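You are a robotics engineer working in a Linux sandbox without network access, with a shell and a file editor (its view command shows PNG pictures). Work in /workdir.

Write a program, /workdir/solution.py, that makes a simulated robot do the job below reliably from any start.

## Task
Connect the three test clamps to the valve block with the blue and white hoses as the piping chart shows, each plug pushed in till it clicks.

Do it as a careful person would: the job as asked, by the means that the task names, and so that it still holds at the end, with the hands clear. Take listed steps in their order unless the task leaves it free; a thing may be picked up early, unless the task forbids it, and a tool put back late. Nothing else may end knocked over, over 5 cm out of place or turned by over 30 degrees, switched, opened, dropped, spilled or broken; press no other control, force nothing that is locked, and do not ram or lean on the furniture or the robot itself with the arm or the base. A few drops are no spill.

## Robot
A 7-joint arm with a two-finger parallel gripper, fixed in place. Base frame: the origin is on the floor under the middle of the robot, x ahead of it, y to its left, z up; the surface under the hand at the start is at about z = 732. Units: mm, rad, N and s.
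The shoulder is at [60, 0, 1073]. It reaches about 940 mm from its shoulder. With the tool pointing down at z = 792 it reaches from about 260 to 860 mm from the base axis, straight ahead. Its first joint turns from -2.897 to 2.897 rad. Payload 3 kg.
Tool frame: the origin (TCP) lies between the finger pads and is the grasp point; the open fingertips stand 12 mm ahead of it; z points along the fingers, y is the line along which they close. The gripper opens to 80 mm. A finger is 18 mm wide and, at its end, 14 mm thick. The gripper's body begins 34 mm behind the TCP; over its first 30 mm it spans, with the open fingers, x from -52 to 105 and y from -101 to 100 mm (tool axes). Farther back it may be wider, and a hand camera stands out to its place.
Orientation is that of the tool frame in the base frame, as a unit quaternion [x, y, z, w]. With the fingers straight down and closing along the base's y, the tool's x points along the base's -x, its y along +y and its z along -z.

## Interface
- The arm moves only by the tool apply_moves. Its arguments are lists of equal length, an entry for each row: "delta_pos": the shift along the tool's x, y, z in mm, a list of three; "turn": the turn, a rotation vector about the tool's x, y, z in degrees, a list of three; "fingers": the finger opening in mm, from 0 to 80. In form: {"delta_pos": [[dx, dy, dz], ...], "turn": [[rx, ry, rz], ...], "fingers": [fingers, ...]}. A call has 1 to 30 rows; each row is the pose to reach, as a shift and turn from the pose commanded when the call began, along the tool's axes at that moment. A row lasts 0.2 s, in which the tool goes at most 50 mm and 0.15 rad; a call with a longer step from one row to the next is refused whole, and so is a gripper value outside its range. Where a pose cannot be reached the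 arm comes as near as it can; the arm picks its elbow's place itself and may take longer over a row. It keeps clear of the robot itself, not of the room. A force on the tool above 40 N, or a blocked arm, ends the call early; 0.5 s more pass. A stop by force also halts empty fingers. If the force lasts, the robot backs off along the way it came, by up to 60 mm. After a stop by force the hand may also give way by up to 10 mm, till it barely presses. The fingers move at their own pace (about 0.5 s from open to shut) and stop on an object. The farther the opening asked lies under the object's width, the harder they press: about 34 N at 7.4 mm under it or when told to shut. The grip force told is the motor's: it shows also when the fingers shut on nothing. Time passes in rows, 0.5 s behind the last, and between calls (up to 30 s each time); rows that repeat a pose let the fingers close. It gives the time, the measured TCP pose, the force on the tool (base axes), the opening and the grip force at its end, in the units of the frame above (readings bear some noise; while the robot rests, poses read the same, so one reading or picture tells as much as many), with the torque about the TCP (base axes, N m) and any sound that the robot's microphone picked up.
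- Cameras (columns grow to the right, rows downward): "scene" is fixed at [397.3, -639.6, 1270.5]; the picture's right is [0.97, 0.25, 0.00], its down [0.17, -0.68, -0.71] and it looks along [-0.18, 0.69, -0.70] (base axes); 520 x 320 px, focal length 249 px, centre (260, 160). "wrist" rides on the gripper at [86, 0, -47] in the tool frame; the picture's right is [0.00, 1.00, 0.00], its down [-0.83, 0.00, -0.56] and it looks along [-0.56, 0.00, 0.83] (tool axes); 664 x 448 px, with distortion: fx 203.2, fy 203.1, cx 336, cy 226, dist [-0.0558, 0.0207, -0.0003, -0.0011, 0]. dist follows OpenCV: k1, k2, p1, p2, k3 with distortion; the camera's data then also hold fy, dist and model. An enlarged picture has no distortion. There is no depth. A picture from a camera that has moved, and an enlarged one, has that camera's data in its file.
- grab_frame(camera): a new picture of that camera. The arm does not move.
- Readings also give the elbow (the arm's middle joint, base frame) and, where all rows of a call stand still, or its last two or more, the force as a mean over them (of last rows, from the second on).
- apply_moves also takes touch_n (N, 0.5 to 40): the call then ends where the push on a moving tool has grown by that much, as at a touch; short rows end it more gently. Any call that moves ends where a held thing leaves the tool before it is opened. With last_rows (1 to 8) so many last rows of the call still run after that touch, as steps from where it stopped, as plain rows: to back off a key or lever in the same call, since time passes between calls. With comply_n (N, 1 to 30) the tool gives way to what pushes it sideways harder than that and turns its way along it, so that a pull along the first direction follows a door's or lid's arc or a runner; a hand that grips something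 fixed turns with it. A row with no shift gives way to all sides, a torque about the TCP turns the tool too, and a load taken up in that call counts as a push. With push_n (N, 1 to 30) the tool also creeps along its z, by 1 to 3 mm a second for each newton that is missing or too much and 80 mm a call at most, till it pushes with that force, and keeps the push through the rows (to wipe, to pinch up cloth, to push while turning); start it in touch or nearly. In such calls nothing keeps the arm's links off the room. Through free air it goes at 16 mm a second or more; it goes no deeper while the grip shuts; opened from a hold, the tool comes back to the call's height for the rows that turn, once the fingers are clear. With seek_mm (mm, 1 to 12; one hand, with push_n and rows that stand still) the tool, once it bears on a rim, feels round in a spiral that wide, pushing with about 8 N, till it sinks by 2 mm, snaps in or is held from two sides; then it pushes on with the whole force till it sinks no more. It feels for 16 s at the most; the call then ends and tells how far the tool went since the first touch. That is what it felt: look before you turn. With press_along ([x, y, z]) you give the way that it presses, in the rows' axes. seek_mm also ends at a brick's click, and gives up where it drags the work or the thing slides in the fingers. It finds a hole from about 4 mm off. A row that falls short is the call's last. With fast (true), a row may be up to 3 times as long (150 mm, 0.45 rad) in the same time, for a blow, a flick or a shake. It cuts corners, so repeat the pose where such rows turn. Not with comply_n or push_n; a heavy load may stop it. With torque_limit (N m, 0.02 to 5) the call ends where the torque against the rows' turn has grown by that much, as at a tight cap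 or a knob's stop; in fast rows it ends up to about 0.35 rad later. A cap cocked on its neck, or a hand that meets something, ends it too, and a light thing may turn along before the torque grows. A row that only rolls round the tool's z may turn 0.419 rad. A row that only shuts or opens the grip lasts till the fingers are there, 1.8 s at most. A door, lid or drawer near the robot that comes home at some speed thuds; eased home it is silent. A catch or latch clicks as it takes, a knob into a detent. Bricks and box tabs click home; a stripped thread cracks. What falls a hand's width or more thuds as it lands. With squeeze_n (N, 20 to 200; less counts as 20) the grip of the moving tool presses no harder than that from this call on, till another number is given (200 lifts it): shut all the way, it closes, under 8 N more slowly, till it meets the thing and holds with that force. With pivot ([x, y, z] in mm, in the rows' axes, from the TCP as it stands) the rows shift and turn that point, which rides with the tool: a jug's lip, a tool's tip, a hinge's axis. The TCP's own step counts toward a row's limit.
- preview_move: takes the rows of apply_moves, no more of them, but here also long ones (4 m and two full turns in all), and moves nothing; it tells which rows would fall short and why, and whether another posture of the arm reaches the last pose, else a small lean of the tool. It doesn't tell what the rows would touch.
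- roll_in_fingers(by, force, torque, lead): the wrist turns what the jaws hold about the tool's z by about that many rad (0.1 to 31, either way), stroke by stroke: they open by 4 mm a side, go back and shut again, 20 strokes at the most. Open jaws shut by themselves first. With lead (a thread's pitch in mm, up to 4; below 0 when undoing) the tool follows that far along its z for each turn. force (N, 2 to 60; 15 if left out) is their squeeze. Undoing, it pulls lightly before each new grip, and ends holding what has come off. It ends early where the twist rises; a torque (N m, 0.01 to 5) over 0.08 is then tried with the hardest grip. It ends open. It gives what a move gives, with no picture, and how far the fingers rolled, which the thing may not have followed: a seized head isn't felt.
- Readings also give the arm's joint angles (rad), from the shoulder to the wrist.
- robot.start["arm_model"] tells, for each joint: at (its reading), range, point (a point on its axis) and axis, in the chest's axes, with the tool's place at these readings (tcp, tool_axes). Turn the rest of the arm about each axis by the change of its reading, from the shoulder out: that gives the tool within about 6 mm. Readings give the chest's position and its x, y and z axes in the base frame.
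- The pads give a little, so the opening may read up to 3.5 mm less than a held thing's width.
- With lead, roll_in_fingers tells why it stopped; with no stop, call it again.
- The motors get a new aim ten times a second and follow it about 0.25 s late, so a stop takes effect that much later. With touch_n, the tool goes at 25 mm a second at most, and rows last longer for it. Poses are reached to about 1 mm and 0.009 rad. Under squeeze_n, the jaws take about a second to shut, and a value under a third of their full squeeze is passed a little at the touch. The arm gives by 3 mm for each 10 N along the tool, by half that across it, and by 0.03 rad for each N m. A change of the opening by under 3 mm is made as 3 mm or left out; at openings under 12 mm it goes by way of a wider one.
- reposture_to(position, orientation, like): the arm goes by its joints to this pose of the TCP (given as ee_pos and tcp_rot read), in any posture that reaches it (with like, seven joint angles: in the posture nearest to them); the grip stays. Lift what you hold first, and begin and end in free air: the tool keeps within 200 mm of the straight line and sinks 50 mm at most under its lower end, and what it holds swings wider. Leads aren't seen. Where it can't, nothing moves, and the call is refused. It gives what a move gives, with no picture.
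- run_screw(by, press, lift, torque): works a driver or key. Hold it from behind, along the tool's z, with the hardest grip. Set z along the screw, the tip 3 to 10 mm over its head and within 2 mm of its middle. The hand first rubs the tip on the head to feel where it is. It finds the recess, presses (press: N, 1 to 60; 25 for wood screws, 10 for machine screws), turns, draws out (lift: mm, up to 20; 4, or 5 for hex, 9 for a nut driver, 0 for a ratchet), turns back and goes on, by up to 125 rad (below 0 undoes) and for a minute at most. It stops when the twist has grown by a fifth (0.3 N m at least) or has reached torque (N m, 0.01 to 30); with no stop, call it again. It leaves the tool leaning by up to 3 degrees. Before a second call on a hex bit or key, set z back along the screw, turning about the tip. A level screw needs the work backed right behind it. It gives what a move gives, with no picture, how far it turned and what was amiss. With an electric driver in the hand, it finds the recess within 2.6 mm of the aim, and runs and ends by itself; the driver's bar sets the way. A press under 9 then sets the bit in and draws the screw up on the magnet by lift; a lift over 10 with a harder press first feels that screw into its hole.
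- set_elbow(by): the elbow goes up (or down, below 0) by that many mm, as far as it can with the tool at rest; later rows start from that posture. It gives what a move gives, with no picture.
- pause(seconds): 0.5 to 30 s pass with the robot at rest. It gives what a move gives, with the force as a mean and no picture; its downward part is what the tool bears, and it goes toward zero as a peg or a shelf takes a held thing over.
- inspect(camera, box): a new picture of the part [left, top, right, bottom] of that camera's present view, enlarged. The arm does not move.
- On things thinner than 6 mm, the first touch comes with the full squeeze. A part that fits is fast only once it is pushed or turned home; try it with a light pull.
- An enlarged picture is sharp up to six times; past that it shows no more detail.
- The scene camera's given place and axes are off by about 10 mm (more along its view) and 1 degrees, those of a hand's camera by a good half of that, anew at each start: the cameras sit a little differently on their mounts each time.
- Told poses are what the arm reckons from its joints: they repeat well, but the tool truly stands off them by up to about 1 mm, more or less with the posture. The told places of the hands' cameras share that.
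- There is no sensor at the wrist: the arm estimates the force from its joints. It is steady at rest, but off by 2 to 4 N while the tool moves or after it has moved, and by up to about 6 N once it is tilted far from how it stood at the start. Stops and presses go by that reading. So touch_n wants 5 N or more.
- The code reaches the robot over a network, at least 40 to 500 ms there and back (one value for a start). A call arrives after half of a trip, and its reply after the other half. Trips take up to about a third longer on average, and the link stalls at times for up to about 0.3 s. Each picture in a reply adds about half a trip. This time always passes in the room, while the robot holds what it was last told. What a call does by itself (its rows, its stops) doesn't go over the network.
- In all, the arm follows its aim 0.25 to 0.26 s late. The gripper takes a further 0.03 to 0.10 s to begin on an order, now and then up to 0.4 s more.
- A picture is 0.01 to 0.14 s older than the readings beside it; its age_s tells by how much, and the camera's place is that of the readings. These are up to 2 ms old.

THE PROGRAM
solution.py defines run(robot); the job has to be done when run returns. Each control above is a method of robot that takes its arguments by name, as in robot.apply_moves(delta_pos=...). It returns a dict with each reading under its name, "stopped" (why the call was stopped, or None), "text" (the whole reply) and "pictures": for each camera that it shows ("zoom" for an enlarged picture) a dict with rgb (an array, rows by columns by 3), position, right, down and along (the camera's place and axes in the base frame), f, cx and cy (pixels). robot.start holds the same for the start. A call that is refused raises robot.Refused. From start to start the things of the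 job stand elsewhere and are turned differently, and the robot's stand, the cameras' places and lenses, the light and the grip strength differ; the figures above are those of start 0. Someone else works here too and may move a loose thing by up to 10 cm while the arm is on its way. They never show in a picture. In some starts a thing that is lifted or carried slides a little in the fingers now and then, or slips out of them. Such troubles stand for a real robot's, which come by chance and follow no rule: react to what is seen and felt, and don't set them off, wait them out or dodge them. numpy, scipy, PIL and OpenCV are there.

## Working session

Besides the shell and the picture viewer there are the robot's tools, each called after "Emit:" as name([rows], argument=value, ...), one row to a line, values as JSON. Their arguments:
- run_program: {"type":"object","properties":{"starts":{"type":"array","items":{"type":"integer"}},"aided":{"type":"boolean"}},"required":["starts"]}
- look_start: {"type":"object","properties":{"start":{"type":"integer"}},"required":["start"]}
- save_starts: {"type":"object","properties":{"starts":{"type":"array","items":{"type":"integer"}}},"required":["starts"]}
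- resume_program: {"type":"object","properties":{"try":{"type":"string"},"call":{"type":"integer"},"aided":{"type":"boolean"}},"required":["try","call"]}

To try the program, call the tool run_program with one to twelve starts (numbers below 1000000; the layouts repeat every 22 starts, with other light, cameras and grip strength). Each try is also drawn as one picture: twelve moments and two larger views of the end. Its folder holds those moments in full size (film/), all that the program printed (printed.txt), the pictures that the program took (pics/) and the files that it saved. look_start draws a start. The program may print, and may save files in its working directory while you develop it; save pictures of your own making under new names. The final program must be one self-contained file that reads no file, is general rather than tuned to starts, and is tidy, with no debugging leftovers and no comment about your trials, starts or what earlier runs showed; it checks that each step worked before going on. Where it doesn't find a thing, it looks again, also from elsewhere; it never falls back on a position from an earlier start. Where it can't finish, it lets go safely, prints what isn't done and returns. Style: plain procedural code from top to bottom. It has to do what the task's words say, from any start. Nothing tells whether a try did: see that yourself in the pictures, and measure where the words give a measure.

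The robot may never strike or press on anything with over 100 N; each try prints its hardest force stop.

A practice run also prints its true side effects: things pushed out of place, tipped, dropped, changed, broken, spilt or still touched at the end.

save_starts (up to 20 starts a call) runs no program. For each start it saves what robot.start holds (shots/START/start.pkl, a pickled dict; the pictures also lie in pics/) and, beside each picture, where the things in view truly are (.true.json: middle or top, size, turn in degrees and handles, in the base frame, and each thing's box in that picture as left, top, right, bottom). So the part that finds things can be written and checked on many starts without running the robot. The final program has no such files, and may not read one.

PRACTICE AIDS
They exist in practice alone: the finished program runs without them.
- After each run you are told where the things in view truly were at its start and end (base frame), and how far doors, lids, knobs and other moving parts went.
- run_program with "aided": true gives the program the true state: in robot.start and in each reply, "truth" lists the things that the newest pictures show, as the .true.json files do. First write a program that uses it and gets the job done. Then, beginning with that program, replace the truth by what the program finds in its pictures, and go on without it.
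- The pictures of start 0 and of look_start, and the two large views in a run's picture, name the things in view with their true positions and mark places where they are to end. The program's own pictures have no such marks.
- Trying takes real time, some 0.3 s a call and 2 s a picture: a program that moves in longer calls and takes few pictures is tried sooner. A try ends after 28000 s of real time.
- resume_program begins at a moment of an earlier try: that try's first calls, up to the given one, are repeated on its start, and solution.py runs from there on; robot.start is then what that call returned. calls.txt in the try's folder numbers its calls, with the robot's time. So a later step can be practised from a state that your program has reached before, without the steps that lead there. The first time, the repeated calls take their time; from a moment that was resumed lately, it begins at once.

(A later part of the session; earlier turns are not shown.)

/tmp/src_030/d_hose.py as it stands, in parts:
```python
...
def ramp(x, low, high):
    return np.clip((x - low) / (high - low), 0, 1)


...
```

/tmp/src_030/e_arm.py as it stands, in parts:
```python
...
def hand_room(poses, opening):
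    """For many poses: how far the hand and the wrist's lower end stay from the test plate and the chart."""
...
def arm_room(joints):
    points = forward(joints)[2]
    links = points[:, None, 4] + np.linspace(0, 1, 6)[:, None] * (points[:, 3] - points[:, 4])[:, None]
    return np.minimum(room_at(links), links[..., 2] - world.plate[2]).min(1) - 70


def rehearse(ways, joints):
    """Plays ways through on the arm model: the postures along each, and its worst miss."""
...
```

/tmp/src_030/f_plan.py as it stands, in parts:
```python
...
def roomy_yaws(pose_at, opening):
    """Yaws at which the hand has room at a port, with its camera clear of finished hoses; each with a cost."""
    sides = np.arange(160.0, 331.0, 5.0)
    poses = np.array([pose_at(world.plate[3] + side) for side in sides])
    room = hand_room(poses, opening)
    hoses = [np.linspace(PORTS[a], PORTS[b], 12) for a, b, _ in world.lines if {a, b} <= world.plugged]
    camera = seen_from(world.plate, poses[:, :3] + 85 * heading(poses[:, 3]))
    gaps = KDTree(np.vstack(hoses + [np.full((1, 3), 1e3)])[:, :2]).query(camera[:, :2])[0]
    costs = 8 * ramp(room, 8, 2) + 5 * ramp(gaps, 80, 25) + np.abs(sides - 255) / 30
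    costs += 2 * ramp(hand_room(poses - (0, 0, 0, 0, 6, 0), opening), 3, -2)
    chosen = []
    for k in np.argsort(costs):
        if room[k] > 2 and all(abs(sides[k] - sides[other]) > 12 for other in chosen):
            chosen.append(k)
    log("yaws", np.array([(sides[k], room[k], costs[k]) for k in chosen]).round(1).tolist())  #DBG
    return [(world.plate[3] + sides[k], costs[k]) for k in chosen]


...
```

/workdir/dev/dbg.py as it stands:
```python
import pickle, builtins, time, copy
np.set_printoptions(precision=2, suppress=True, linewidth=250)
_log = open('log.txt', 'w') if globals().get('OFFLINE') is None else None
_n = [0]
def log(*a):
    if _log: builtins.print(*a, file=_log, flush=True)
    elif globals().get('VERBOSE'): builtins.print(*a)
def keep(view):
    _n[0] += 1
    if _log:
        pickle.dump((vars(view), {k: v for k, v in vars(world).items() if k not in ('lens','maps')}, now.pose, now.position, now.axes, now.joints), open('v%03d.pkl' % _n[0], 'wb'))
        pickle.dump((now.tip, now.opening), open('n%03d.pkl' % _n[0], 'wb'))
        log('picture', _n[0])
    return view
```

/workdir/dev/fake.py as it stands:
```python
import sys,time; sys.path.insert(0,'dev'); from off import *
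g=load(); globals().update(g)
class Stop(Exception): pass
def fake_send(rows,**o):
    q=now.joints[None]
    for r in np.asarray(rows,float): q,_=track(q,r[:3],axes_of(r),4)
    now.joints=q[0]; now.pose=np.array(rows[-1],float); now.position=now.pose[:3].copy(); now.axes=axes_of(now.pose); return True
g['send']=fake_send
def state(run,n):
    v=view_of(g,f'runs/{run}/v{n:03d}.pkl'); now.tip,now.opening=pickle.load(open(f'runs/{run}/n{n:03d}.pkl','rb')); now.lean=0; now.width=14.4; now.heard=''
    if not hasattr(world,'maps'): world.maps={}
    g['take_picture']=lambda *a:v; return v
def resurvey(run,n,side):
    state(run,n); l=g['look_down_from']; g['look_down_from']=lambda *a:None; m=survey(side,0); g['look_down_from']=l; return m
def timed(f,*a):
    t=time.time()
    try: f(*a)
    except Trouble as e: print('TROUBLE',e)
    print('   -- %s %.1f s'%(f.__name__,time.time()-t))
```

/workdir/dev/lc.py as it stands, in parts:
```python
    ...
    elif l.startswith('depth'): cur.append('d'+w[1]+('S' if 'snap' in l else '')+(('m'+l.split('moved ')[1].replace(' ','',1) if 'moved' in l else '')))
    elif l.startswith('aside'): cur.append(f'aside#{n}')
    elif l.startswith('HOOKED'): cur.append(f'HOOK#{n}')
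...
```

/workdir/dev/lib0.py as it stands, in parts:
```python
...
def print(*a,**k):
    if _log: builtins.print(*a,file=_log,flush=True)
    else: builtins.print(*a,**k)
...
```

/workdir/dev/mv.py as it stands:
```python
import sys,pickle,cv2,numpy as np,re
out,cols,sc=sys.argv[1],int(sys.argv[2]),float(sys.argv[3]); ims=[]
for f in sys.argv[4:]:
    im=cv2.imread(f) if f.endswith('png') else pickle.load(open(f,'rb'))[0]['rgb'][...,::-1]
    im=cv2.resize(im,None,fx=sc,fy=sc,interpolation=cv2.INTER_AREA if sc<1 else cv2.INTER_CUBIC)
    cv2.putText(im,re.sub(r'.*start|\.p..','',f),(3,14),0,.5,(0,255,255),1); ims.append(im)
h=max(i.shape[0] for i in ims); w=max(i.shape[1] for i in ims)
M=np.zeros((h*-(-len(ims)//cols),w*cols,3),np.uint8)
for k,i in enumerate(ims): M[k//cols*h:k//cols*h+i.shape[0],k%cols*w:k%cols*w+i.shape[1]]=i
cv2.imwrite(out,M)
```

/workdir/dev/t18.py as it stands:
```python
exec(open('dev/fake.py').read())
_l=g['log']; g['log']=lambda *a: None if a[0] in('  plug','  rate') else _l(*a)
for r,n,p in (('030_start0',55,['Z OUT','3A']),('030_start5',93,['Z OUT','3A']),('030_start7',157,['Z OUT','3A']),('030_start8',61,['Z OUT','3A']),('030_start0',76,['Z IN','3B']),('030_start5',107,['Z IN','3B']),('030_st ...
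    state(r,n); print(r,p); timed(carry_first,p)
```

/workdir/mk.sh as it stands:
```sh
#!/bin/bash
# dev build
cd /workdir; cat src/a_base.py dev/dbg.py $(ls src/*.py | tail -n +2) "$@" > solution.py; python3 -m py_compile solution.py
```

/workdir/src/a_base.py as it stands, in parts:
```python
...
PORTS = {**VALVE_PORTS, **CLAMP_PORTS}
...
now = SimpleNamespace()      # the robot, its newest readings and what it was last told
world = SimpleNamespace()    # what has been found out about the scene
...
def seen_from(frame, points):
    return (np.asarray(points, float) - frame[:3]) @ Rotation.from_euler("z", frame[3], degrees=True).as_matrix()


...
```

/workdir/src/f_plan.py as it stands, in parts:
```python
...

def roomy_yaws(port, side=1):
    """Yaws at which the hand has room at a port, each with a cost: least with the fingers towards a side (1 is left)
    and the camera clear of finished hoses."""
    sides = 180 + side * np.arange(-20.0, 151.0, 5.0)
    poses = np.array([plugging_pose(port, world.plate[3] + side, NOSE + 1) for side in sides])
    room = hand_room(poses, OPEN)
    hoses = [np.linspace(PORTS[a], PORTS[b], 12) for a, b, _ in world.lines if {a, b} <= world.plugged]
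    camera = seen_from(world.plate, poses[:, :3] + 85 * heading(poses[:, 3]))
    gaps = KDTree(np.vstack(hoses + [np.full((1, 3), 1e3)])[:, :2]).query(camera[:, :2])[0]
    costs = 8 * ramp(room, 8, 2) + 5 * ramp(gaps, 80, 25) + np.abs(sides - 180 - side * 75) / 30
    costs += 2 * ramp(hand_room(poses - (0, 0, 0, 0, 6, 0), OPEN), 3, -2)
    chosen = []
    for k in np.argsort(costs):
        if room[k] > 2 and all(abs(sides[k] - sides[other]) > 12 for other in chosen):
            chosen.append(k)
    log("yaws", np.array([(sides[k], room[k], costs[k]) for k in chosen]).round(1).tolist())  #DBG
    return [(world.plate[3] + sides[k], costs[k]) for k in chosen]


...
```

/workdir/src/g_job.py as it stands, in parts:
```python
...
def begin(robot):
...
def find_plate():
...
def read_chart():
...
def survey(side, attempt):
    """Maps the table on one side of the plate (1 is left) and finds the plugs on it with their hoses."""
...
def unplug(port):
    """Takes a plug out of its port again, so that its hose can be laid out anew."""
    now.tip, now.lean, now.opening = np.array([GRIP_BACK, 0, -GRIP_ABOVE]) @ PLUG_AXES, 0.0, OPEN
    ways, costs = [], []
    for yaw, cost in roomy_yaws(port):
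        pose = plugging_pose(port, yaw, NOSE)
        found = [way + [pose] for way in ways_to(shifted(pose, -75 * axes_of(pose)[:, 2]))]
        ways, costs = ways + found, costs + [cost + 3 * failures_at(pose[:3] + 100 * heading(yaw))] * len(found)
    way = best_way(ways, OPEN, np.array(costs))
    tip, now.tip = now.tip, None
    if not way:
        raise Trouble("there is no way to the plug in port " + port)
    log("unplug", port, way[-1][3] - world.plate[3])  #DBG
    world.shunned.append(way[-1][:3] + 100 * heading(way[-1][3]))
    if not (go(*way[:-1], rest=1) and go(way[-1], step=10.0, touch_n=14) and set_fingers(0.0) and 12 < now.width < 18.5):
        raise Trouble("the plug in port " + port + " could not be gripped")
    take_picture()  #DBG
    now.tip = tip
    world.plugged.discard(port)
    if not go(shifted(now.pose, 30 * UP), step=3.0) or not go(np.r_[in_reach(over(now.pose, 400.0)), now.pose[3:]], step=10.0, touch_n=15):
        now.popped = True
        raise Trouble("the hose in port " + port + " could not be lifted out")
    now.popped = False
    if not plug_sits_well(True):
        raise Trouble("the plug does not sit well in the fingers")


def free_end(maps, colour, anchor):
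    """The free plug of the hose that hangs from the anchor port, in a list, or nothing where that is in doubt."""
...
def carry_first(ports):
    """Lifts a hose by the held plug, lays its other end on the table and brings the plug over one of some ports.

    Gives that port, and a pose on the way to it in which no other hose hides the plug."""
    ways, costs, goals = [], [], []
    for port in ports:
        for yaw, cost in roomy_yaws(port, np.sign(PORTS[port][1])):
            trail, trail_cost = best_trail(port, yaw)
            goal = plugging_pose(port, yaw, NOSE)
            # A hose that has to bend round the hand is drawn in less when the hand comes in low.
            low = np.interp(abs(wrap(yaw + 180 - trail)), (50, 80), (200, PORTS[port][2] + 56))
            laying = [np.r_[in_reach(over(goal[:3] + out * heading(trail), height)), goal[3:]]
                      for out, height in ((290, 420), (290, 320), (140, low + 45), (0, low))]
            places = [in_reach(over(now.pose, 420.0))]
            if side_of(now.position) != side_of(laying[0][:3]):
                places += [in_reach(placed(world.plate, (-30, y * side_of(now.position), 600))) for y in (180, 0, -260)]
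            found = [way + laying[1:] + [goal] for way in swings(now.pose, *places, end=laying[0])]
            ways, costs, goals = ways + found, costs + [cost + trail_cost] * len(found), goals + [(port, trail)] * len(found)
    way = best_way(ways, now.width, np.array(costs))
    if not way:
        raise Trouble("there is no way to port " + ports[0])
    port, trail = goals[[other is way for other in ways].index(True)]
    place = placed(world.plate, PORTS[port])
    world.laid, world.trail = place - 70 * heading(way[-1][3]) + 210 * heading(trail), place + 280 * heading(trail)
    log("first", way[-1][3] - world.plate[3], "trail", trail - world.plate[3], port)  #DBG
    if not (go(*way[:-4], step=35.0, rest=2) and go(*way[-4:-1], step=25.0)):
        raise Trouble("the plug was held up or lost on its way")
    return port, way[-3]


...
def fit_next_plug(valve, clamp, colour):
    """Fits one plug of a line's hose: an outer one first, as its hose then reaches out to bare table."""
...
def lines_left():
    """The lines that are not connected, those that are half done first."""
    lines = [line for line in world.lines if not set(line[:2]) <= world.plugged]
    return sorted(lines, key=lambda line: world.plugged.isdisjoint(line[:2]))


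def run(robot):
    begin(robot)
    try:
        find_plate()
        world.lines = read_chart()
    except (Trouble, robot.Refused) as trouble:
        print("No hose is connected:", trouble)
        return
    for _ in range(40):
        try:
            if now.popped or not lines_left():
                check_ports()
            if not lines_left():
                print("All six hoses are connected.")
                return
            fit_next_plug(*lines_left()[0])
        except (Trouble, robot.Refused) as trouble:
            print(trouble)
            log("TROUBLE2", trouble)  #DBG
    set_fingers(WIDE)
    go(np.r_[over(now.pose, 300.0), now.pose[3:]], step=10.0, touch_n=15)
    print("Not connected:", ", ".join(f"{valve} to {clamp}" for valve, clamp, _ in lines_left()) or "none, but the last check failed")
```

```bash
cd /workdir; cat > dev/t20.py <<'E'
exec(open('dev/fake.py').read())
_l=g['log']; g['log']=lambda *a: None
def bw(ways,opening,extra=0.):
    rows, postures, miss = rehearse([[now.pose, *way] for way in ways], now.joints)
    margin = np.minimum(postures - world.arm.low, world.arm.high - postures).min(2)
    steps = np.abs(np.diff(postures, axis=1)).max(2)
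    parts=np.array([extra+0*miss,steps.sum(1),20 * ramp(steps.max(1), 0.4, 1.0),8 * ramp(margin[:, -1], 0.3, 0), 4 * ramp(margin.min(1), 0.2, 0),10 * ramp(np.abs(postures[..., 2]).max(1), 0.8, 1.6)])
    c=parts.sum(0); keys=[(round((w[-1][3]-world.plate[3])%360),round(seen_from(world.plate,w[-1][:3])[0]/60)) for w in ways]
    print('from yaw %.0f'%(now.pose[3]-world.plate[3]),now.joints)
    for key in dict.fromkeys(keys):
        ks=[k for k in range(len(ways)) if keys[k]==key]; k=min(ks,key=lambda k:c[k]+100*(miss[k]>.025)+miss[k]*100)
        if parts[0,k]<22: print(key,'miss %.2f'%miss[k],parts[:,k].round(1),'room %.0f arm %.0f'%(hand_room(rows[k],opening).min(),arm_room(postures[k]).min()),postures[k,-1].round(1))
g['best_way']=bw
for r,n,p in eval(sys.argv[1]):
    state(r,n); print(r,p,world.plate); timed(carry_first,p)
print(world.arm.low,world.arm.high)
E
python3 dev/t20.py "(('030_start5',93,['Z OUT','3A']),('030_start7',157,['Z OUT']))" | cut -c1-150
```

```text
030_start5 ['Z OUT', '3A'] [404.63 100.23 720.87  -0.02]
from yaw -373 [-0.43  0.31 -0.18  2.58  2.59  0.61  0.24]
(165, -1) miss 0.71 [ 4.  11.  17.7  8.   4.  10. ] room 11 arm 101 [ 2.4  1.2 -0.9  3.   2.9  0.4 -0.9]
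(180, -1) miss 0.31 [ 8.1  8.3  0.   8.   4.  10. ] room 11 arm 128 [ 0.9 -1.  -2.1  3.  -2.9  0.7  1.6]
(195, -1) miss 0.31 [12.7  8.5  2.7  8.   4.  10. ] room 11 arm 97 [ 0.6 -1.4 -2.5  3.  -2.8  0.6  0.4]
(105, -1) miss 0.27 [ 6.9  5.9  0.   8.   4.  10. ] room 8 arm 128 [-1.1 -0.7  1.9  3.  -0.   0.3  2.1]
(70, -1) miss 0.17 [ 8.3  5.3  0.   8.   4.  10. ] room 7 arm 105 [-1.3 -0.8  1.9  2.8  0.4  0.8  2.1]
(120, -1) miss 0.61 [ 8.9  6.9  3.8  8.   4.  10. ] room 6 arm 132 [-1.1 -0.7  1.8  3.  -0.2  0.   2.1]
(150, -1) miss 0.76 [ 9.1 10.3 17.7  8.   4.  10. ] room 4 arm 90 [ 2.1  1.  -1.   2.9  2.9  0.2 -1. ]
(135, -1) miss 0.89 [10.2  9.  17.7  7.   4.  10. ] room 4 arm 95 [ 2.5  1.3 -0.8  3.   1.9  0.5  0.5]
(40, -1) miss 0.36 [12.9  5.5  0.   8.   4.  10. ] room 4 arm 107 [-1.4 -1.1  1.9  2.6  0.7  1.2  2.1]
(55, -1) miss 0.24 [14.1  5.1  0.   8.   4.  10. ] room 4 arm 104 [-1.3 -0.9  1.9  2.7  0.6  1.   2.1]
(40, 1) miss 0.43 [ 7.6  5.6  9.3  8.   4.  10. ] room 6 arm 106 [-1.7 -1.2  1.9  2.1  0.7  1.4  2.1]
(135, 1) miss 0.00 [10.6  5.6  0.   2.3  3.4 10. ] room 5 arm 74 [-1.5 -0.9  2.   2.8 -0.2 -0.3  1.7]
(55, 1) miss 0.45 [11.1  6.4  7.5  8.   4.   5.1] room 4 arm 103 [ 1.4  1.  -1.1  2.2  0.5  1.1  2.1]
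(115, 1) miss 0.40 [12.9  7.   7.7  8.   4.  10. ] room 4 arm 93 [ 1.6  0.8 -1.1  2.7 -0.4  0.2  2.1]
(100, 1) miss 0.43 [13.3  6.4  8.4  8.   4.  10. ] room 4 arm 94 [ 1.5  0.7 -1.1  2.6 -0.2  0.4  2.1]
TROUBLE there is no way to port Z OUT
   -- carry_first 1.1 s
030_start7 ['Z OUT'] [286.54 427.82 720.62  45.07]
from yaw -364 [ 1.2   0.74 -0.49  1.95  2.69  0.34  0.74]
(165, -1) miss 0.20 [ 3.6  7.4  1.4  8.   4.  10. ] room 11 arm 138 [ 2.5 -1.  -1.9  2.8 -2.5  1.1  2.1]
(180, -1) miss 0.13 [ 7.7  7.4  6.9  4.6  4.  10. ] room 11 arm 127 [ 2.2 -1.4 -2.   2.9 -2.7  1.   1.5]
(195, -1) miss 0.00 [11.4  7.1  0.   6.6  3.3  4. ] room 11 arm 138 [ 1.9  0.3 -0.9  2.7  2.8  0.6 -2.7]
(110, -1) miss 0.25 [ 6.2  6.7  9.8  0.6  4.  10. ] room 9 arm 122 [ 2.6  0.9 -1.1  2.7  0.4  0.3  1.6]
(70, -1) miss 0.19 [ 6.2  5.6  9.3  8.   4.  10. ] room 9 arm 105 [ 2.3  0.9 -1.1  2.4  0.3  0.9  2.1]
(150, -1) miss 0.00 [ 8.9  7.   1.4  6.5  3.9 10. ] room 5 arm 136 [-0.7 -0.9  2.   2.9 -0.2 -0.5  1.5]
(135, -1) miss 0.45 [10.4  7.6  9.7  2.5  4.  10. ] room 4 arm 120 [ 2.5  0.8 -1.   2.8  0.5 -0.2  1.2]
(30, -1) miss 0.26 [13.8  5.6  1.1  8.   4.  10. ] room 3 arm 112 [ 2.3  1.5 -1.3  2.1  0.9  1.7  2.1]
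(45, -1) miss 0.27 [12.9  5.7  0.   8.   4.   8.2] room 4 arm 105 [ 2.3  1.2 -1.2  2.2  0.7  1.3  2.1]
TROUBLE there is no way to port Z OUT
   -- carry_first 0.7 s
[-2.86 -1.73 -2.86  0.1  -2.86 -0.58 -3.65] [2.86 1.73 2.86 3.04 2.86 3.12 2.08]
```

```bash
cd /workdir; python3 - <<'E'
p='src/f_plan.py'; s=open(p).read()
s=s.replace('''def roomy_yaws(port, side=1):
    """Yaws at which the hand has room at a port, each with a cost: least with the fingers towards a side (1 is left)
    and the camera clear of finished hoses."""
    sides = 180 + side * np.arange(-20.0, 151.0, 5.0)
''','''def roomy_yaws(port):
    """Yaws at which the hand has room at a port, with its camera clear of finished hoses; each with a cost."""
    sides = np.arange(160.0, 346.0, 5.0)
''').replace("np.abs(sides - 180 - side * 75) / 30","np.abs(sides - 255) / 30")
open(p,'w').write(s)
p='src/g_job.py'; s=open(p).read()
s=s.replace("roomy_yaws(port, np.sign(PORTS[port][1]))","roomy_yaws(port)")
open(p,'w').write(s)
E
./mk.sh; python3 dev/t18.py 2>&1 | grep -v "^   --\|^yaws" | cut -c1-180 | head -18;  python3 dev/t20.py "(('030_start5',93,['Z OUT','3A']),('030_start7',157,['Z OUT','3A']))" | cut -c1-150 | grep "miss 0.0[012]"
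```

```text
030_start0 ['Z OUT', '3A']
way 182 of 456 cost 16.9 step 0.27 margin 0.36 ends [-0.42  0.25  0.16  2.59  2.51  0.46 -2.92]
first 190.0 trail -85.0 Z OUT
030_start5 ['Z OUT', '3A']
way 183 of 480 cost 21.4 step 0.21 margin 0.27 ends [ 0.12  0.22 -0.31  2.64  0.53  1.04 -3.01]
first 315.0 trail -85.0 Z OUT
030_start7 ['Z OUT', '3A']
way 112 of 480 cost 19.2 step 0.25 margin 0.17 ends [ 1.02  0.18 -0.19  2.72  2.24  0.59 -2.82]
first 219.99999999999997 trail -60.0 Z OUT
030_start8 ['Z OUT', '3A']
way 208 of 504 cost 16.9 step 0.22 margin 0.38 ends [-0.2   0.32 -0.01  2.45  2.49  0.43 -2.81]
first 190.0 trail -85.0 Z OUT
030_start0 ['Z IN', '3B']
way 158 of 432 cost 9.9 step 0.27 margin 0.43 ends [-0.8   0.29  0.41  2.54  2.2   0.44 -2.86]
first 195.0 trail -80.0 Z IN
030_start5 ['Z IN', '3B']
way 416 of 432 cost 11.5 step 0.39 margin 0.23 ends [-0.49  0.58  0.39  2.09 -0.09  1.26 -2.9 ]
first 345.0 trail -90.0 3B
(255, -1) miss 0.00 [14.3  6.8  0.   4.8  2.7  0. ] room 11 arm 169 [ 0.2  0.1 -0.5  2.9  1.4  0.8 -2.9]
(240, -1) miss 0.01 [14.8  7.6  3.9  6.5  4.  10. ] room 11 arm 108 [ 0.6 -1.4 -2.3  3.  -1.7  0.7 -0.9]
(270, -1) miss 0.00 [14.7  6.9  0.   2.9  1.   0. ] room 11 arm 168 [ 0.1  0.1 -0.4  2.8  1.1  0.9 -2.9]
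(285, -1) miss 0.00 [14.9  6.6  0.   0.9  0.   0. ] room 11 arm 168 [ 0.1  0.1 -0.4  2.8  0.9  0.9 -2.9]
(300, -1) miss 0.00 [15.2  6.7  0.   0.   0.   0. ] room 11 arm 168 [ 0.1  0.2 -0.3  2.7  0.7  1.  -3. ]
(315, -1) miss 0.00 [14.5  6.9  0.   0.   0.   0. ] room 11 arm 171 [ 0.1  0.2 -0.3  2.6  0.5  1.  -3. ]
(255, 1) miss 0.00 [17.7  6.   0.   0.   0.   0. ] room 11 arm 161 [ 0.   0.3 -0.2  2.6  1.4  0.8 -2.7]
(240, 1) miss 0.00 [16.4  6.1  0.   0.   0.   0. ] room 11 arm 153 [-0.3  0.3  0.2  2.6  1.7  0.6 -2.8]
(270, 1) miss 0.00 [18.2  6.2  0.   0.   0.   0. ] room 11 arm 166 [ 0.   0.3 -0.2  2.5  1.1  0.9 -2.7]
(285, 1) miss 0.00 [17.4  6.3  0.   0.   0.   0. ] room 11 arm 167 [ 0.2  0.4 -0.4  2.4  1.   1.1 -2.8]
(300, 1) miss 0.00 [16.2  6.4  0.   0.   0.   0. ] room 11 arm 166 [ 0.2  0.5 -0.3  2.3  0.8  1.1 -2.9]
(315, 1) miss 0.00 [14.9  6.6  0.   0.   0.   0. ] room 11 arm 166 [ 0.2  0.5 -0.3  2.2  0.6  1.2 -2.9]
(225, 1) miss 0.00 [17.8  6.3  0.   0.   0.   0. ] room 7 arm 144 [-0.2  0.2  0.1  2.7  2.   0.6 -2.8]
(255, -1) miss 0.00 [15.   6.   0.   0.   0.6  0. ] room 11 arm 138 [ 0.8  0.2 -0.1  2.6  1.4  0.8 -2.7]
(240, -1) miss 0.00 [14.2  6.   0.   0.   0.6  0. ] room 11 arm 138 [ 0.9  0.2 -0.1  2.7  1.8  0.7 -2.8]
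(270, -1) miss 0.00 [16.8  6.3  0.   0.   0.6  0. ] room 11 arm 138 [ 0.7  0.3 -0.1  2.6  1.2  0.9 -2.7]
(285, -1) miss 0.00 [17.9  6.5  0.   0.   0.6  0. ] room 11 arm 138 [ 0.8  0.3 -0.1  2.5  0.9  1.  -2.7]
(220, -1) miss 0.00 [12.6  6.   0.   0.   0.6  0. ] room 11 arm 138 [ 1.   0.2 -0.2  2.7  2.2  0.6 -2.8]
(300, -1) miss 0.00 [18.2  6.8  0.   0.   0.6  0. ] room 11 arm 138 [ 0.8  0.4 -0.1  2.4  0.7  1.  -2.8]
(205, -1) miss 0.00 [11.5  6.4  0.   1.4  0.6  0. ] room 11 arm 138 [ 1.3  0.2 -0.4  2.7  2.6  0.5 -2.9]
(315, -1) miss 0.00 [17.4  7.1  0.   0.   0.6  0. ] room 11 arm 138 [ 0.8  0.4 -0.1  2.3  0.5  1.1 -2.8]
(255, 1) miss 0.00 [14.7  5.8  0.   0.   0.6  0. ] room 11 arm 138 [ 0.8  0.5 -0.   2.2  1.3  0.8 -2.5]
(240, 1) miss 0.00 [14.4  5.7  0.   0.   0.6  0. ] room 11 arm 138 [ 0.8  0.5 -0.   2.3  1.6  0.6 -2.5]
(270, 1) miss 0.00 [15.3  6.1  0.   0.   0.6  0. ] room 11 arm 138 [ 0.8  0.5 -0.   2.1  1.1  0.9 -2.5]
(285, 1) miss 0.00 [15.9  6.6  0.   0.   0.6  0. ] room 11 arm 138 [ 0.7  0.6 -0.   2.   0.9  1.  -2.6]
(300, 1) miss 0.01 [16.3  7.9  3.   0.   0.6  0. ] room 11 arm 138 [ 0.8  0.7 -0.1  1.9  0.7  1.2 -2.7]
(225, 1) miss 0.00 [15.6  5.7  0.   0.   0.6  0. ] room 7 arm 131 [ 0.9  0.4 -0.1  2.3  2.   0.5 -2.6]
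```

```bash
cd /workdir; cat > /tmp/tail.py <<'E'
_tfe=take_free_end; _once=[1]
def take_free_end(colour,anchor):
    if _once:
        _once.clear(); maps=survey(-1,0); plugs=free_end(maps,colour,anchor); return False
    return _tfe(colour,anchor)
def run(robot):
    begin(robot); find_plate(); world.lines=read_chart()
    world.plugged={'1A','1B','2A','2B','X IN','X OUT','Y IN','Y OUT'}
    for _ in range(9):
        if lines_left(): fit_next_plug(*lines_left()[0])
E
./mk.sh /tmp/tail.py; sed -i "s/    elif l.startswith('aside'): /    elif l.startswith('unplug'): cur.append(f'UNPLUG#{n}')\n    elif l.startswith('first'): cur.append('%s/y%.0f\/t%.0f'%(''.join(w[4:]),float(w[1])%360,float(w[3])))\n&/" dev/lc.py; sed -i "s#'%s/y%.0f\\\\/t%.0f'#'%s,y%.0f,t%.0f'#" dev/lc.py; grep -n "first" dev/lc.py
```

```text
sed: -e expression #1, char 143: unknown option to 's'
```

Emit:
run_program(starts=[0,5,7,8])

```text
start 0: the program ran to its end; ended at 307 s after 125 calls; force stops 0; side effects: none; picture: runs/033_start0/film.png
truly, at the start (base frame, mm): blue test hose middle [443.0, 248.0, 724.0]; blue hose plug middle [557.0, 248.0, 728.0], turned 170.0 degrees; blue hose plug middle [549.0, 207.0, 728.0], turned 170.0 degrees; blue test hose middle [443.0, 411.0, 725.0]; blue hose plug middle [542.0, 467.0, 728.0], turned -162.0 degrees; blue hose plug middle [554.0, 429.0, 729.0], turned -62.0 degrees; blue test hose middle [706.0, -250.0, 729.0]; blue hose plug middle [807.0, -201.0, 728.0], turned 162.0 degrees; blue hose plug middle [793.0, -241.0, 728.0], turned 156.0 degrees; white test hose middle [575.0, 394.0, 724.0]; white hose plug middle [677.0, 344.0, 728.0], turned 144.0 degrees; white hose plug middle [652.0, 310.0, 728.0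], turned 144.0 degrees; white test hose middle [579.0, -260.0, 724.0]; white hose plug middle [688.0, -227.0, 728.0], turned -172.0 degrees; white hose plug middle [692.0, -268.0, 728.0], turned -176.0 degrees; white test hose middle [641.0, -385.0, 724.0]
truly, at the end (base frame, mm): blue test hose middle [443.0, 248.0, 724.0]; blue hose plug middle [557.0, 248.0, 728.0], turned 170.0 degrees; blue hose plug middle [549.0, 207.0, 728.0], turned 170.0 degrees; blue test hose middle [443.0, 411.0, 725.0]; blue hose plug middle [542.0, 467.0, 728.0], turned -162.0 degrees; blue hose plug middle [554.0, 429.0, 729.0], turned -62.0 degrees; blue test hose middle [591.0, -32.0, 834.0]; blue hose plug middle [488.0, -94.0, 794.0], turned 113.0 degrees; blue hose plug middle [622.0, -75.0, 783.0], turned 81.0 degrees; white test hose middle [575.0, 394.0, 724.0]; white hose plug middle [677.0, 344.0, 728.0], turned 144.0 degrees; white hose plug middle [652.0, 310.0, 728.0], turned 144.0 degrees; white test hose middle [579.0, -259.0, 724.0]; white hose plug middle [688.0, -226.0, 728.0], turned -174.0 degrees; white hose plug middle [686.0, -247.0, 728.0], turned -158.0 degrees; white test hose middle [569.0, -112.0, 890.0]

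start 5: the program ran to its end; ended at 331 s after 128 calls; force stops 0; side effects: none; picture: runs/033_start5/film.png
truly, at the start (base frame, mm): blue test hose middle [523.0, 298.0, 724.0]; blue hose plug middle [577.0, 259.0, 728.0], turned -161.0 degrees; blue hose plug middle [587.0, 218.0, 728.0], turned -168.0 degrees; blue test hose middle [362.0, 516.0, 724.0]; blue hose plug middle [468.0, 557.0, 728.0], turned -170.0 degrees; blue hose plug middle [475.0, 515.0, 728.0], turned -171.0 degrees; blue test hose middle [344.0, -205.0, 724.0]; blue hose plug middle [457.0, -208.0, 728.0], turned 168.0 degrees; blue hose plug middle [449.0, -249.0, 728.0], turned 168.0 degrees; white test hose middle [471.0, 469.0, 724.0]; white hose plug middle [587.0, 451.0, 728.0], turned 142.0 degrees; white hose plug middle [561.0, 418.0, 728.0], turned 141.0 degrees; white test hose middle [474.0, -103.0, 724.0]; white hose plug middle [583.0, -76.0, 728.0], turned 152.0 degrees; white hose plug middle [562.0, -112.0, 728.0], turned 148.0 degrees; white test hose middle [326.0, -391.0, 724.0]
truly, at the end (base frame, mm): blue test hose middle [523.0, 298.0, 724.0]; blue hose plug middle [577.0, 259.0, 728.0], turned -161.0 degrees; blue hose plug middle [587.0, 218.0, 728.0], turned -168.0 degrees; blue test hose middle [362.0, 516.0, 724.0]; blue hose plug middle [468.0, 557.0, 728.0], turned -170.0 degrees; blue hose plug middle [475.0, 515.0, 728.0], turned -171.0 degrees; blue test hose middle [389.0, 29.0, 888.0]; blue hose plug middle [338.0, 6.0, 794.0], turned 110.0 degrees; blue hose plug middle [472.0, 24.0, 783.0], turned -20.0 degrees; white test hose middle [471.0, 469.0, 724.0]; white hose plug middle [587.0, 451.0, 728.0], turned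 142.0 degrees; white hose plug middle [561.0, 418.0, 728.0], turned 141.0 degrees; white test hose middle [474.0, -102.0, 724.0]; white hose plug middle [583.0, -76.0, 728.0], turned 151.0 degrees; white hose plug middle [561.0, -112.0, 728.0], turned 147.0 degrees; white test hose middle [422.0, -30.0, 884.0]

start 7: the program ran to its end; ended at 356 s after 139 calls; force stops 0; side effects: none; picture: runs/033_start7/film.png
truly, at the start (base frame, mm): blue test hose middle [212.0, 630.0, 732.0]; blue hose plug middle [319.0, 652.0, 728.0], turned -166.0 degrees; blue hose plug middle [326.0, 610.0, 728.0], turned -168.0 degrees; blue test hose middle [-103.0, 735.0, 724.0]; blue hose plug middle [-13.0, 805.0, 728.0], turned -153.0 degrees; blue hose plug middle [6.0, 768.0, 728.0], turned -153.0 degrees; blue test hose middle [502.0, 322.0, 724.0]; blue hose plug middle [545.0, 430.0, 728.0], turned -139.0 degrees; blue hose plug middle [573.0, 399.0, 728.0], turned -139.0 degrees; white test hose middle [135.0, 600.0, 724.0]; white hose plug middle [172.0, 707.0, 728.0], turned -120.0 degrees; white hose plug middle [208.0, 686.0, 728.0], turned -121.0 degrees; white test hose middle [355.0, 199.0, 724.0]; white hose plug middle [437.0, 282.0, 728.0], turned -170.0 degrees; white hose plug middle [447.0, 241.0, 728.0], turned -167.0 degrees; white test hose middle [610.0, 194.0, 724.0]
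truly, at the end (base frame, mm): blue test hose middle [212.0, 630.0, 732.0]; blue hose plug middle [319.0, 652.0, 728.0], turned -166.0 degrees; blue hose plug middle [326.0, 610.0, 728.0], turned -168.0 degrees; blue test hose middle [-103.0, 735.0, 724.0]; blue hose plug middle [-13.0, 805.0, 728.0], turned -153.0 degrees; blue hose plug middle [6.0, 768.0, 728.0], turned -153.0 degrees; blue test hose middle [304.0, 409.0, 842.0]; blue hose plug middle [387.0, 422.0, 783.0], turned -72.0 degrees; blue hose plug middle [306.0, 314.0, 794.0], turned -143.0 degrees; white test hose middle [135.0, 600.0, 724.0]; white hose plug middle [172.0, 707.0, 728.0], turned -120.0 degrees; white hose plug middle [208.0, 686.0, 728.0], turned -121.0 degrees; white test hose middle [355.0, 199.0, 724.0]; white hose plug middle [437.0, 282.0, 728.0], turned -176.0 degrees; white hose plug middle [447.0, 241.0, 728.0], turned -167.0 degrees; white test hose middle [379.0, 346.0, 887.0]
3A to Z OUT: the fingers did not close on a hose; trying again

start 8: the program ran to its end; ended at 387 s after 139 calls; force stops 0; side effects: none; picture: runs/033_start8/film.png
truly, at the start (base frame, mm): blue test hose middle [584.0, 231.0, 724.0]; blue hose plug middle [696.0, 247.0, 728.0], turned 177.0 degrees; blue hose plug middle [694.0, 205.0, 728.0], turned 177.0 degrees; blue test hose middle [626.0, 410.0, 724.0]; blue hose plug middle [734.0, 442.0, 728.0], turned -174.0 degrees; blue hose plug middle [739.0, 401.0, 728.0], turned -174.0 degrees; blue test hose middle [611.0, -312.0, 726.0]; blue hose plug middle [720.0, -288.0, 728.0], turned 2.0 degrees; blue hose plug middle [725.0, -329.0, 728.0], turned -179.0 degrees; white test hose middle [564.0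, 318.0, 724.0]; white hose plug middle [676.0, 345.0, 728.0], turned -175.0 degrees; white hose plug middle [674.0, 308.0, 728.0], turned -177.0 degrees; white test hose middle [622.0, -259.0, 726.0]; white hose plug middle [721.0, -202.0, 728.0], turned -161.0 degrees; white hose plug middle [734.0, -242.0, 728.0], turned -157.0 degrees; white test hose middle [713.0, -456.0, 724.0]
truly, at the end (base frame, mm): blue test hose middle [584.0, 231.0, 724.0]; blue hose plug middle [696.0, 247.0, 728.0], turned 177.0 degrees; blue hose plug middle [694.0, 205.0, 728.0], turned 177.0 degrees; blue test hose middle [626.0, 410.0, 724.0]; blue hose plug middle [734.0, 442.0, 728.0], turned -174.0 degrees; blue hose plug middle [739.0, 401.0, 728.0], turned -174.0 degrees; blue test hose middle [621.0, -112.0, 885.0]; blue hose plug middle [672.0, -76.0, 783.0], turned -81.0 degrees; blue hose plug middle [538.0, -94.0, 794.0], turned 111.0 degrees; white test hose middle [564.0, 318.0, 724.0]; white hose plug middle [676.0, 345.0, 728.0], turned -175.0 degrees; white hose plug middle [674.0, 308.0, 728.0], turned -177.0 degrees; white test hose middle [608.0, -262.0, 724.0]; white test hose middle [620.0, -119.0, 888.0]; white hose plug middle [538.0, -142.0, 794.0], turned 178.0 degrees; white hose plug middle [672.0, -124.0, 783.0], turned 150.0 degrees
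```

```bash
cd /workdir; python3 - <<'E'
p='dev/lc.py'; s=open(p).read()
s=s.replace("    elif l.startswith('aside')","    elif l.startswith('unplug'): cur.append(f'UNPLUG#{n}')\n    elif l.startswith('first'): cur.append('%s,y%.0f,t%.0f'%(''.join(w[4:]),float(w[1])%360,float(w[3])))\n    elif l.startswith('aside')")
open(p,'w').write(s)
E
for s in 0 5 7 8; do echo "--- $s"; python3 dev/lc.py 033_start$s | cut -c1-330; done; grep -A6 "^unplug" runs/033_start5/log.txt | sed 's/q \[[^]]*\]//' | tr -s ' ' | cut -c1-150; python3 - <<'E'
import subprocess
fs=[]
for s in (0,5,7,8):
    n=0; L=open(f'/workdir/runs/033_start{s}/log.txt').read().split('\n'); k=0
    for i,l in enumerate(L):
        if l.startswith('picture'): n=int(l.split()[1])
        if l.startswith('=====') and not l.endswith('None') and k<3 and any(x.startswith('first') for x in L[max(0,i-60):i]): fs.append(f'runs/033_start{s}/v{n+1:03d}.pkl'); k+=1
subprocess.run(['python3','dev/mv.py','v/a.png','4','0.45']+fs,cwd='/workdir')
E
```

```text
--- 0
#7 t20 Z OUT 3A blue -: took(0.2,14.4) #10[38.9 -6.5(-8.5) L3.1] ZOUT,y190,t-85 #11[40.0 -8.2(-9.7) L-1.4] d4.4 d10.5 d11.6 d16.6S
#12 t75 Z OUT 3A blue Z OUT: UNPLUG#12 !!pop@#13 #14[39.1 -7.3(-8.3) L-1.4] ZOUT,y190,t-80 #15[38.7 -7.7(-7.7) L-1.4] d0.6 d8.7m[1.4 -0.3] d9.8 d14.3S
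#16 t137 Z OUT 3A blue Z OUT: took(-0.5,14.0) #19[38.4 -1.5(-7.8) L2.4] #20[39.0 -5.8(-7.3) L-0.7] d-0.4 d7.9m[1.3 -0.4] d9.1 d13.7S
#21 t194 Z IN 3B white -: took(0.3,14.4) #24[37.8 -3.3(-8.6) L-0.4] ZIN,y180,t-70 #25[39.0 -10.5(-8.5) L0.7] d4.1 d10.3 d11.0 d15.0S
#26 t250 Z IN 3B white Z IN: took(-1.2,14.4) #29[38.2 -2.8(-7.1) L-1.2] #30[39.3 -7.6(-7.4) L-1.4] d1.4 d8.7m[1.7 -0.9] d10.0 d14.3S
--- 5
#7 t20 Z OUT 3A blue -: took(0.3,14.4) #10[37.8 -4.6(-8.6) L0.0] ZOUT,y315,t-85 #11[39.2 -7.8(-9.0) L-5.0] d3.7 d9.5 d9.7 d12.1 d14.9S
#12 t81 Z OUT 3A blue Z OUT: UNPLUG#12 !!pop@#13 #14[39.0 -6.3(-8.3) L-3.6] 3A,y345,t-115 #15[39.4 -6.7(-7.2) L-2.1] d4.1 d9.3 d13.0 d14.4S
#16 t144 Z OUT 3A blue 3A: took(-0.8,14.7) #19[41.2 -3.5(-7.5) L0.0] #20[43.1 -9.9(-7.9) L-4.3] d4.3 d10.9 d14.3S
#21 t210 Z IN 3B white -: took(-1.1,14.7) #24[39.4 -2.0(-7.2) L-4.7] 3B,y210,t-90 #25[41.5 -5.1(-7.1) L-2.1] d0.9 d8.8m[0.10.5] d9.4 d10.8 d15.1S
#26 t271 Z IN 3B white 3B: took(0.1,14.4) #29[37.8 -2.9(-8.4) L-4.0] #30[39.7 -10.5(-8.2) L-2.1] d4.6 d11.0 d15.1S
--- 7
#7 t22 Z OUT 3A blue -: took(1.8,14.5) #10[38.2 -4.3(-10.1) L-3.3] ZOUT,y220,t-60 #11[39.6 -10.5(-9.8) L-2.9] d5.1 d10.0 d14.2S
#12 t76 Z OUT 3A blue Z OUT: UNPLUG#12 !!pop@#13 #14[40.9 -12.3(-8.3) L-1.4] ZOUT,y220,t-65 #15[40.9 -10.5(-10.5) L-3.6] d1.0 d9.2m[-2.00.3] d10.1 d14.7S
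#16 t139 Z OUT 3A blue Z OUT: aside#16 => the fingers did not close on a hose
#17 t163 Z OUT 3A blue Z OUT: aside#17 took(-0.2,15.5) #21[35.6 -6.1(-8.1) L0.0] #22[36.3 -7.8(-9.3) L-15.8] d0.8 d9.3m[-1.50.1] d9.9 d14.3S
#23 t248 Z IN 3B white -: took(-0.0,14.5) #26[37.4 -2.5(-8.3) L-3.3] ZIN,y210,t-75 #27[39.5 -10.0(-8.0) L0.7] d3.8 d10.4 d15.1S
#28 t299 Z IN 3B white Z IN: took(0.3,15.3) #31[34.2 -1.6(-8.6) L2.4] #32[36.2 -7.8(-7.8) L2.9] d4.1 d10.4 d14.8S
--- 8
#7 t25 Z OUT 3A blue -: took(0.5,14.4) #10[37.4 -4.8(-8.8) L0.0] ZOUT,y190,t-85 #11[38.1 -9.2(-9.2) L3.6] d2.2 d10.0m[-0.80.8] d10.4 d10.9 d15.1S
#12 t91 Z OUT 3A blue Z OUT: UNPLUG#12 !!pop@#13 #14[40.3 -8.3(-8.3) L-2.1] ZOUT,y190,t-80 #15[40.3 -8.5(-8.3) L-1.4] d4.7 d10.2 d14.8S
#16 t155 Z OUT 3A blue Z OUT: took(0.1,14.3) #19[38.5 -4.4(-8.4) L1.0] #20[39.9 -9.6(-8.8) L1.4] d4.6 d10.7 d11.6 d16.6S HOOK#20
#21 t229 Z IN 3B white -: took(1.6,14.4) #24[39.6 -5.2(-9.9) L0.0] ZIN,y180,t-65 #25[40.1 -8.5(-10.0) L2.9] d1.2 d13.5m[3.84.4] #26[37.5 -3.2(-9.2) L12.9] d-1.2 d6.2m[-3.8-0.1 ] d7.1 d7.6 d11.5 d15.8S
#27 t320 Z IN 3B white Z IN: took(-0.4,14.4) #31[38.0 -1.9(-7.9) L0.3] #32[39.1 -11.5(-7.5) L3.6] d5.8 d8.9 d10.0 d14.5S
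unplug Z OUT 315.0
send 27 t 95.0 to [379.48 -35.75 865.12 -45.07 -43. 0. ] err [-0.78 0.45 -0.42] F [-1.04 1.87 0.5 ] w 29.4 
send 8 t 98.7 to [343.35 0.46 810.26 -45.07 -43. 0. ] err [-0.65 -0.06 -0.76] F [-0.6 0.5 -0.9] w 29.4 
send 3 t 100.1 to [343.35 0.46 810.26 -45.07 -43. 0. ] err [-0.55 0.04 -0.66] F [-0.24 0.54 -0.56] w 14.7 
picture 13
heard pop
send 10 t 103.0 to [343.35 0.46 840.26 -45.07 -43. 0. ] err [-1.25 -0.16 -0.76] F [-1.3 0.9 -2.1] w 14.7 pop
```

View /workdir/v/a.png

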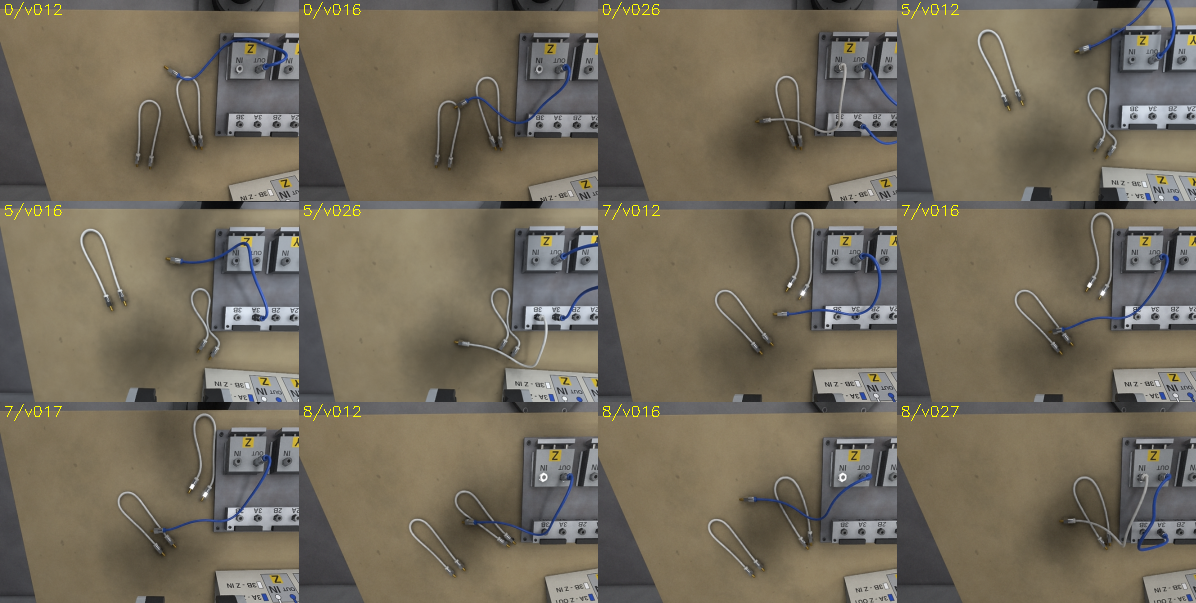

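```bash
cd /workdir; sed -i 's/    for _ in range(40):/    for _ in range(30):/' src/g_job.py; ./mk.sh; cp -r src /tmp/src_034
```

```text
(no output)
```

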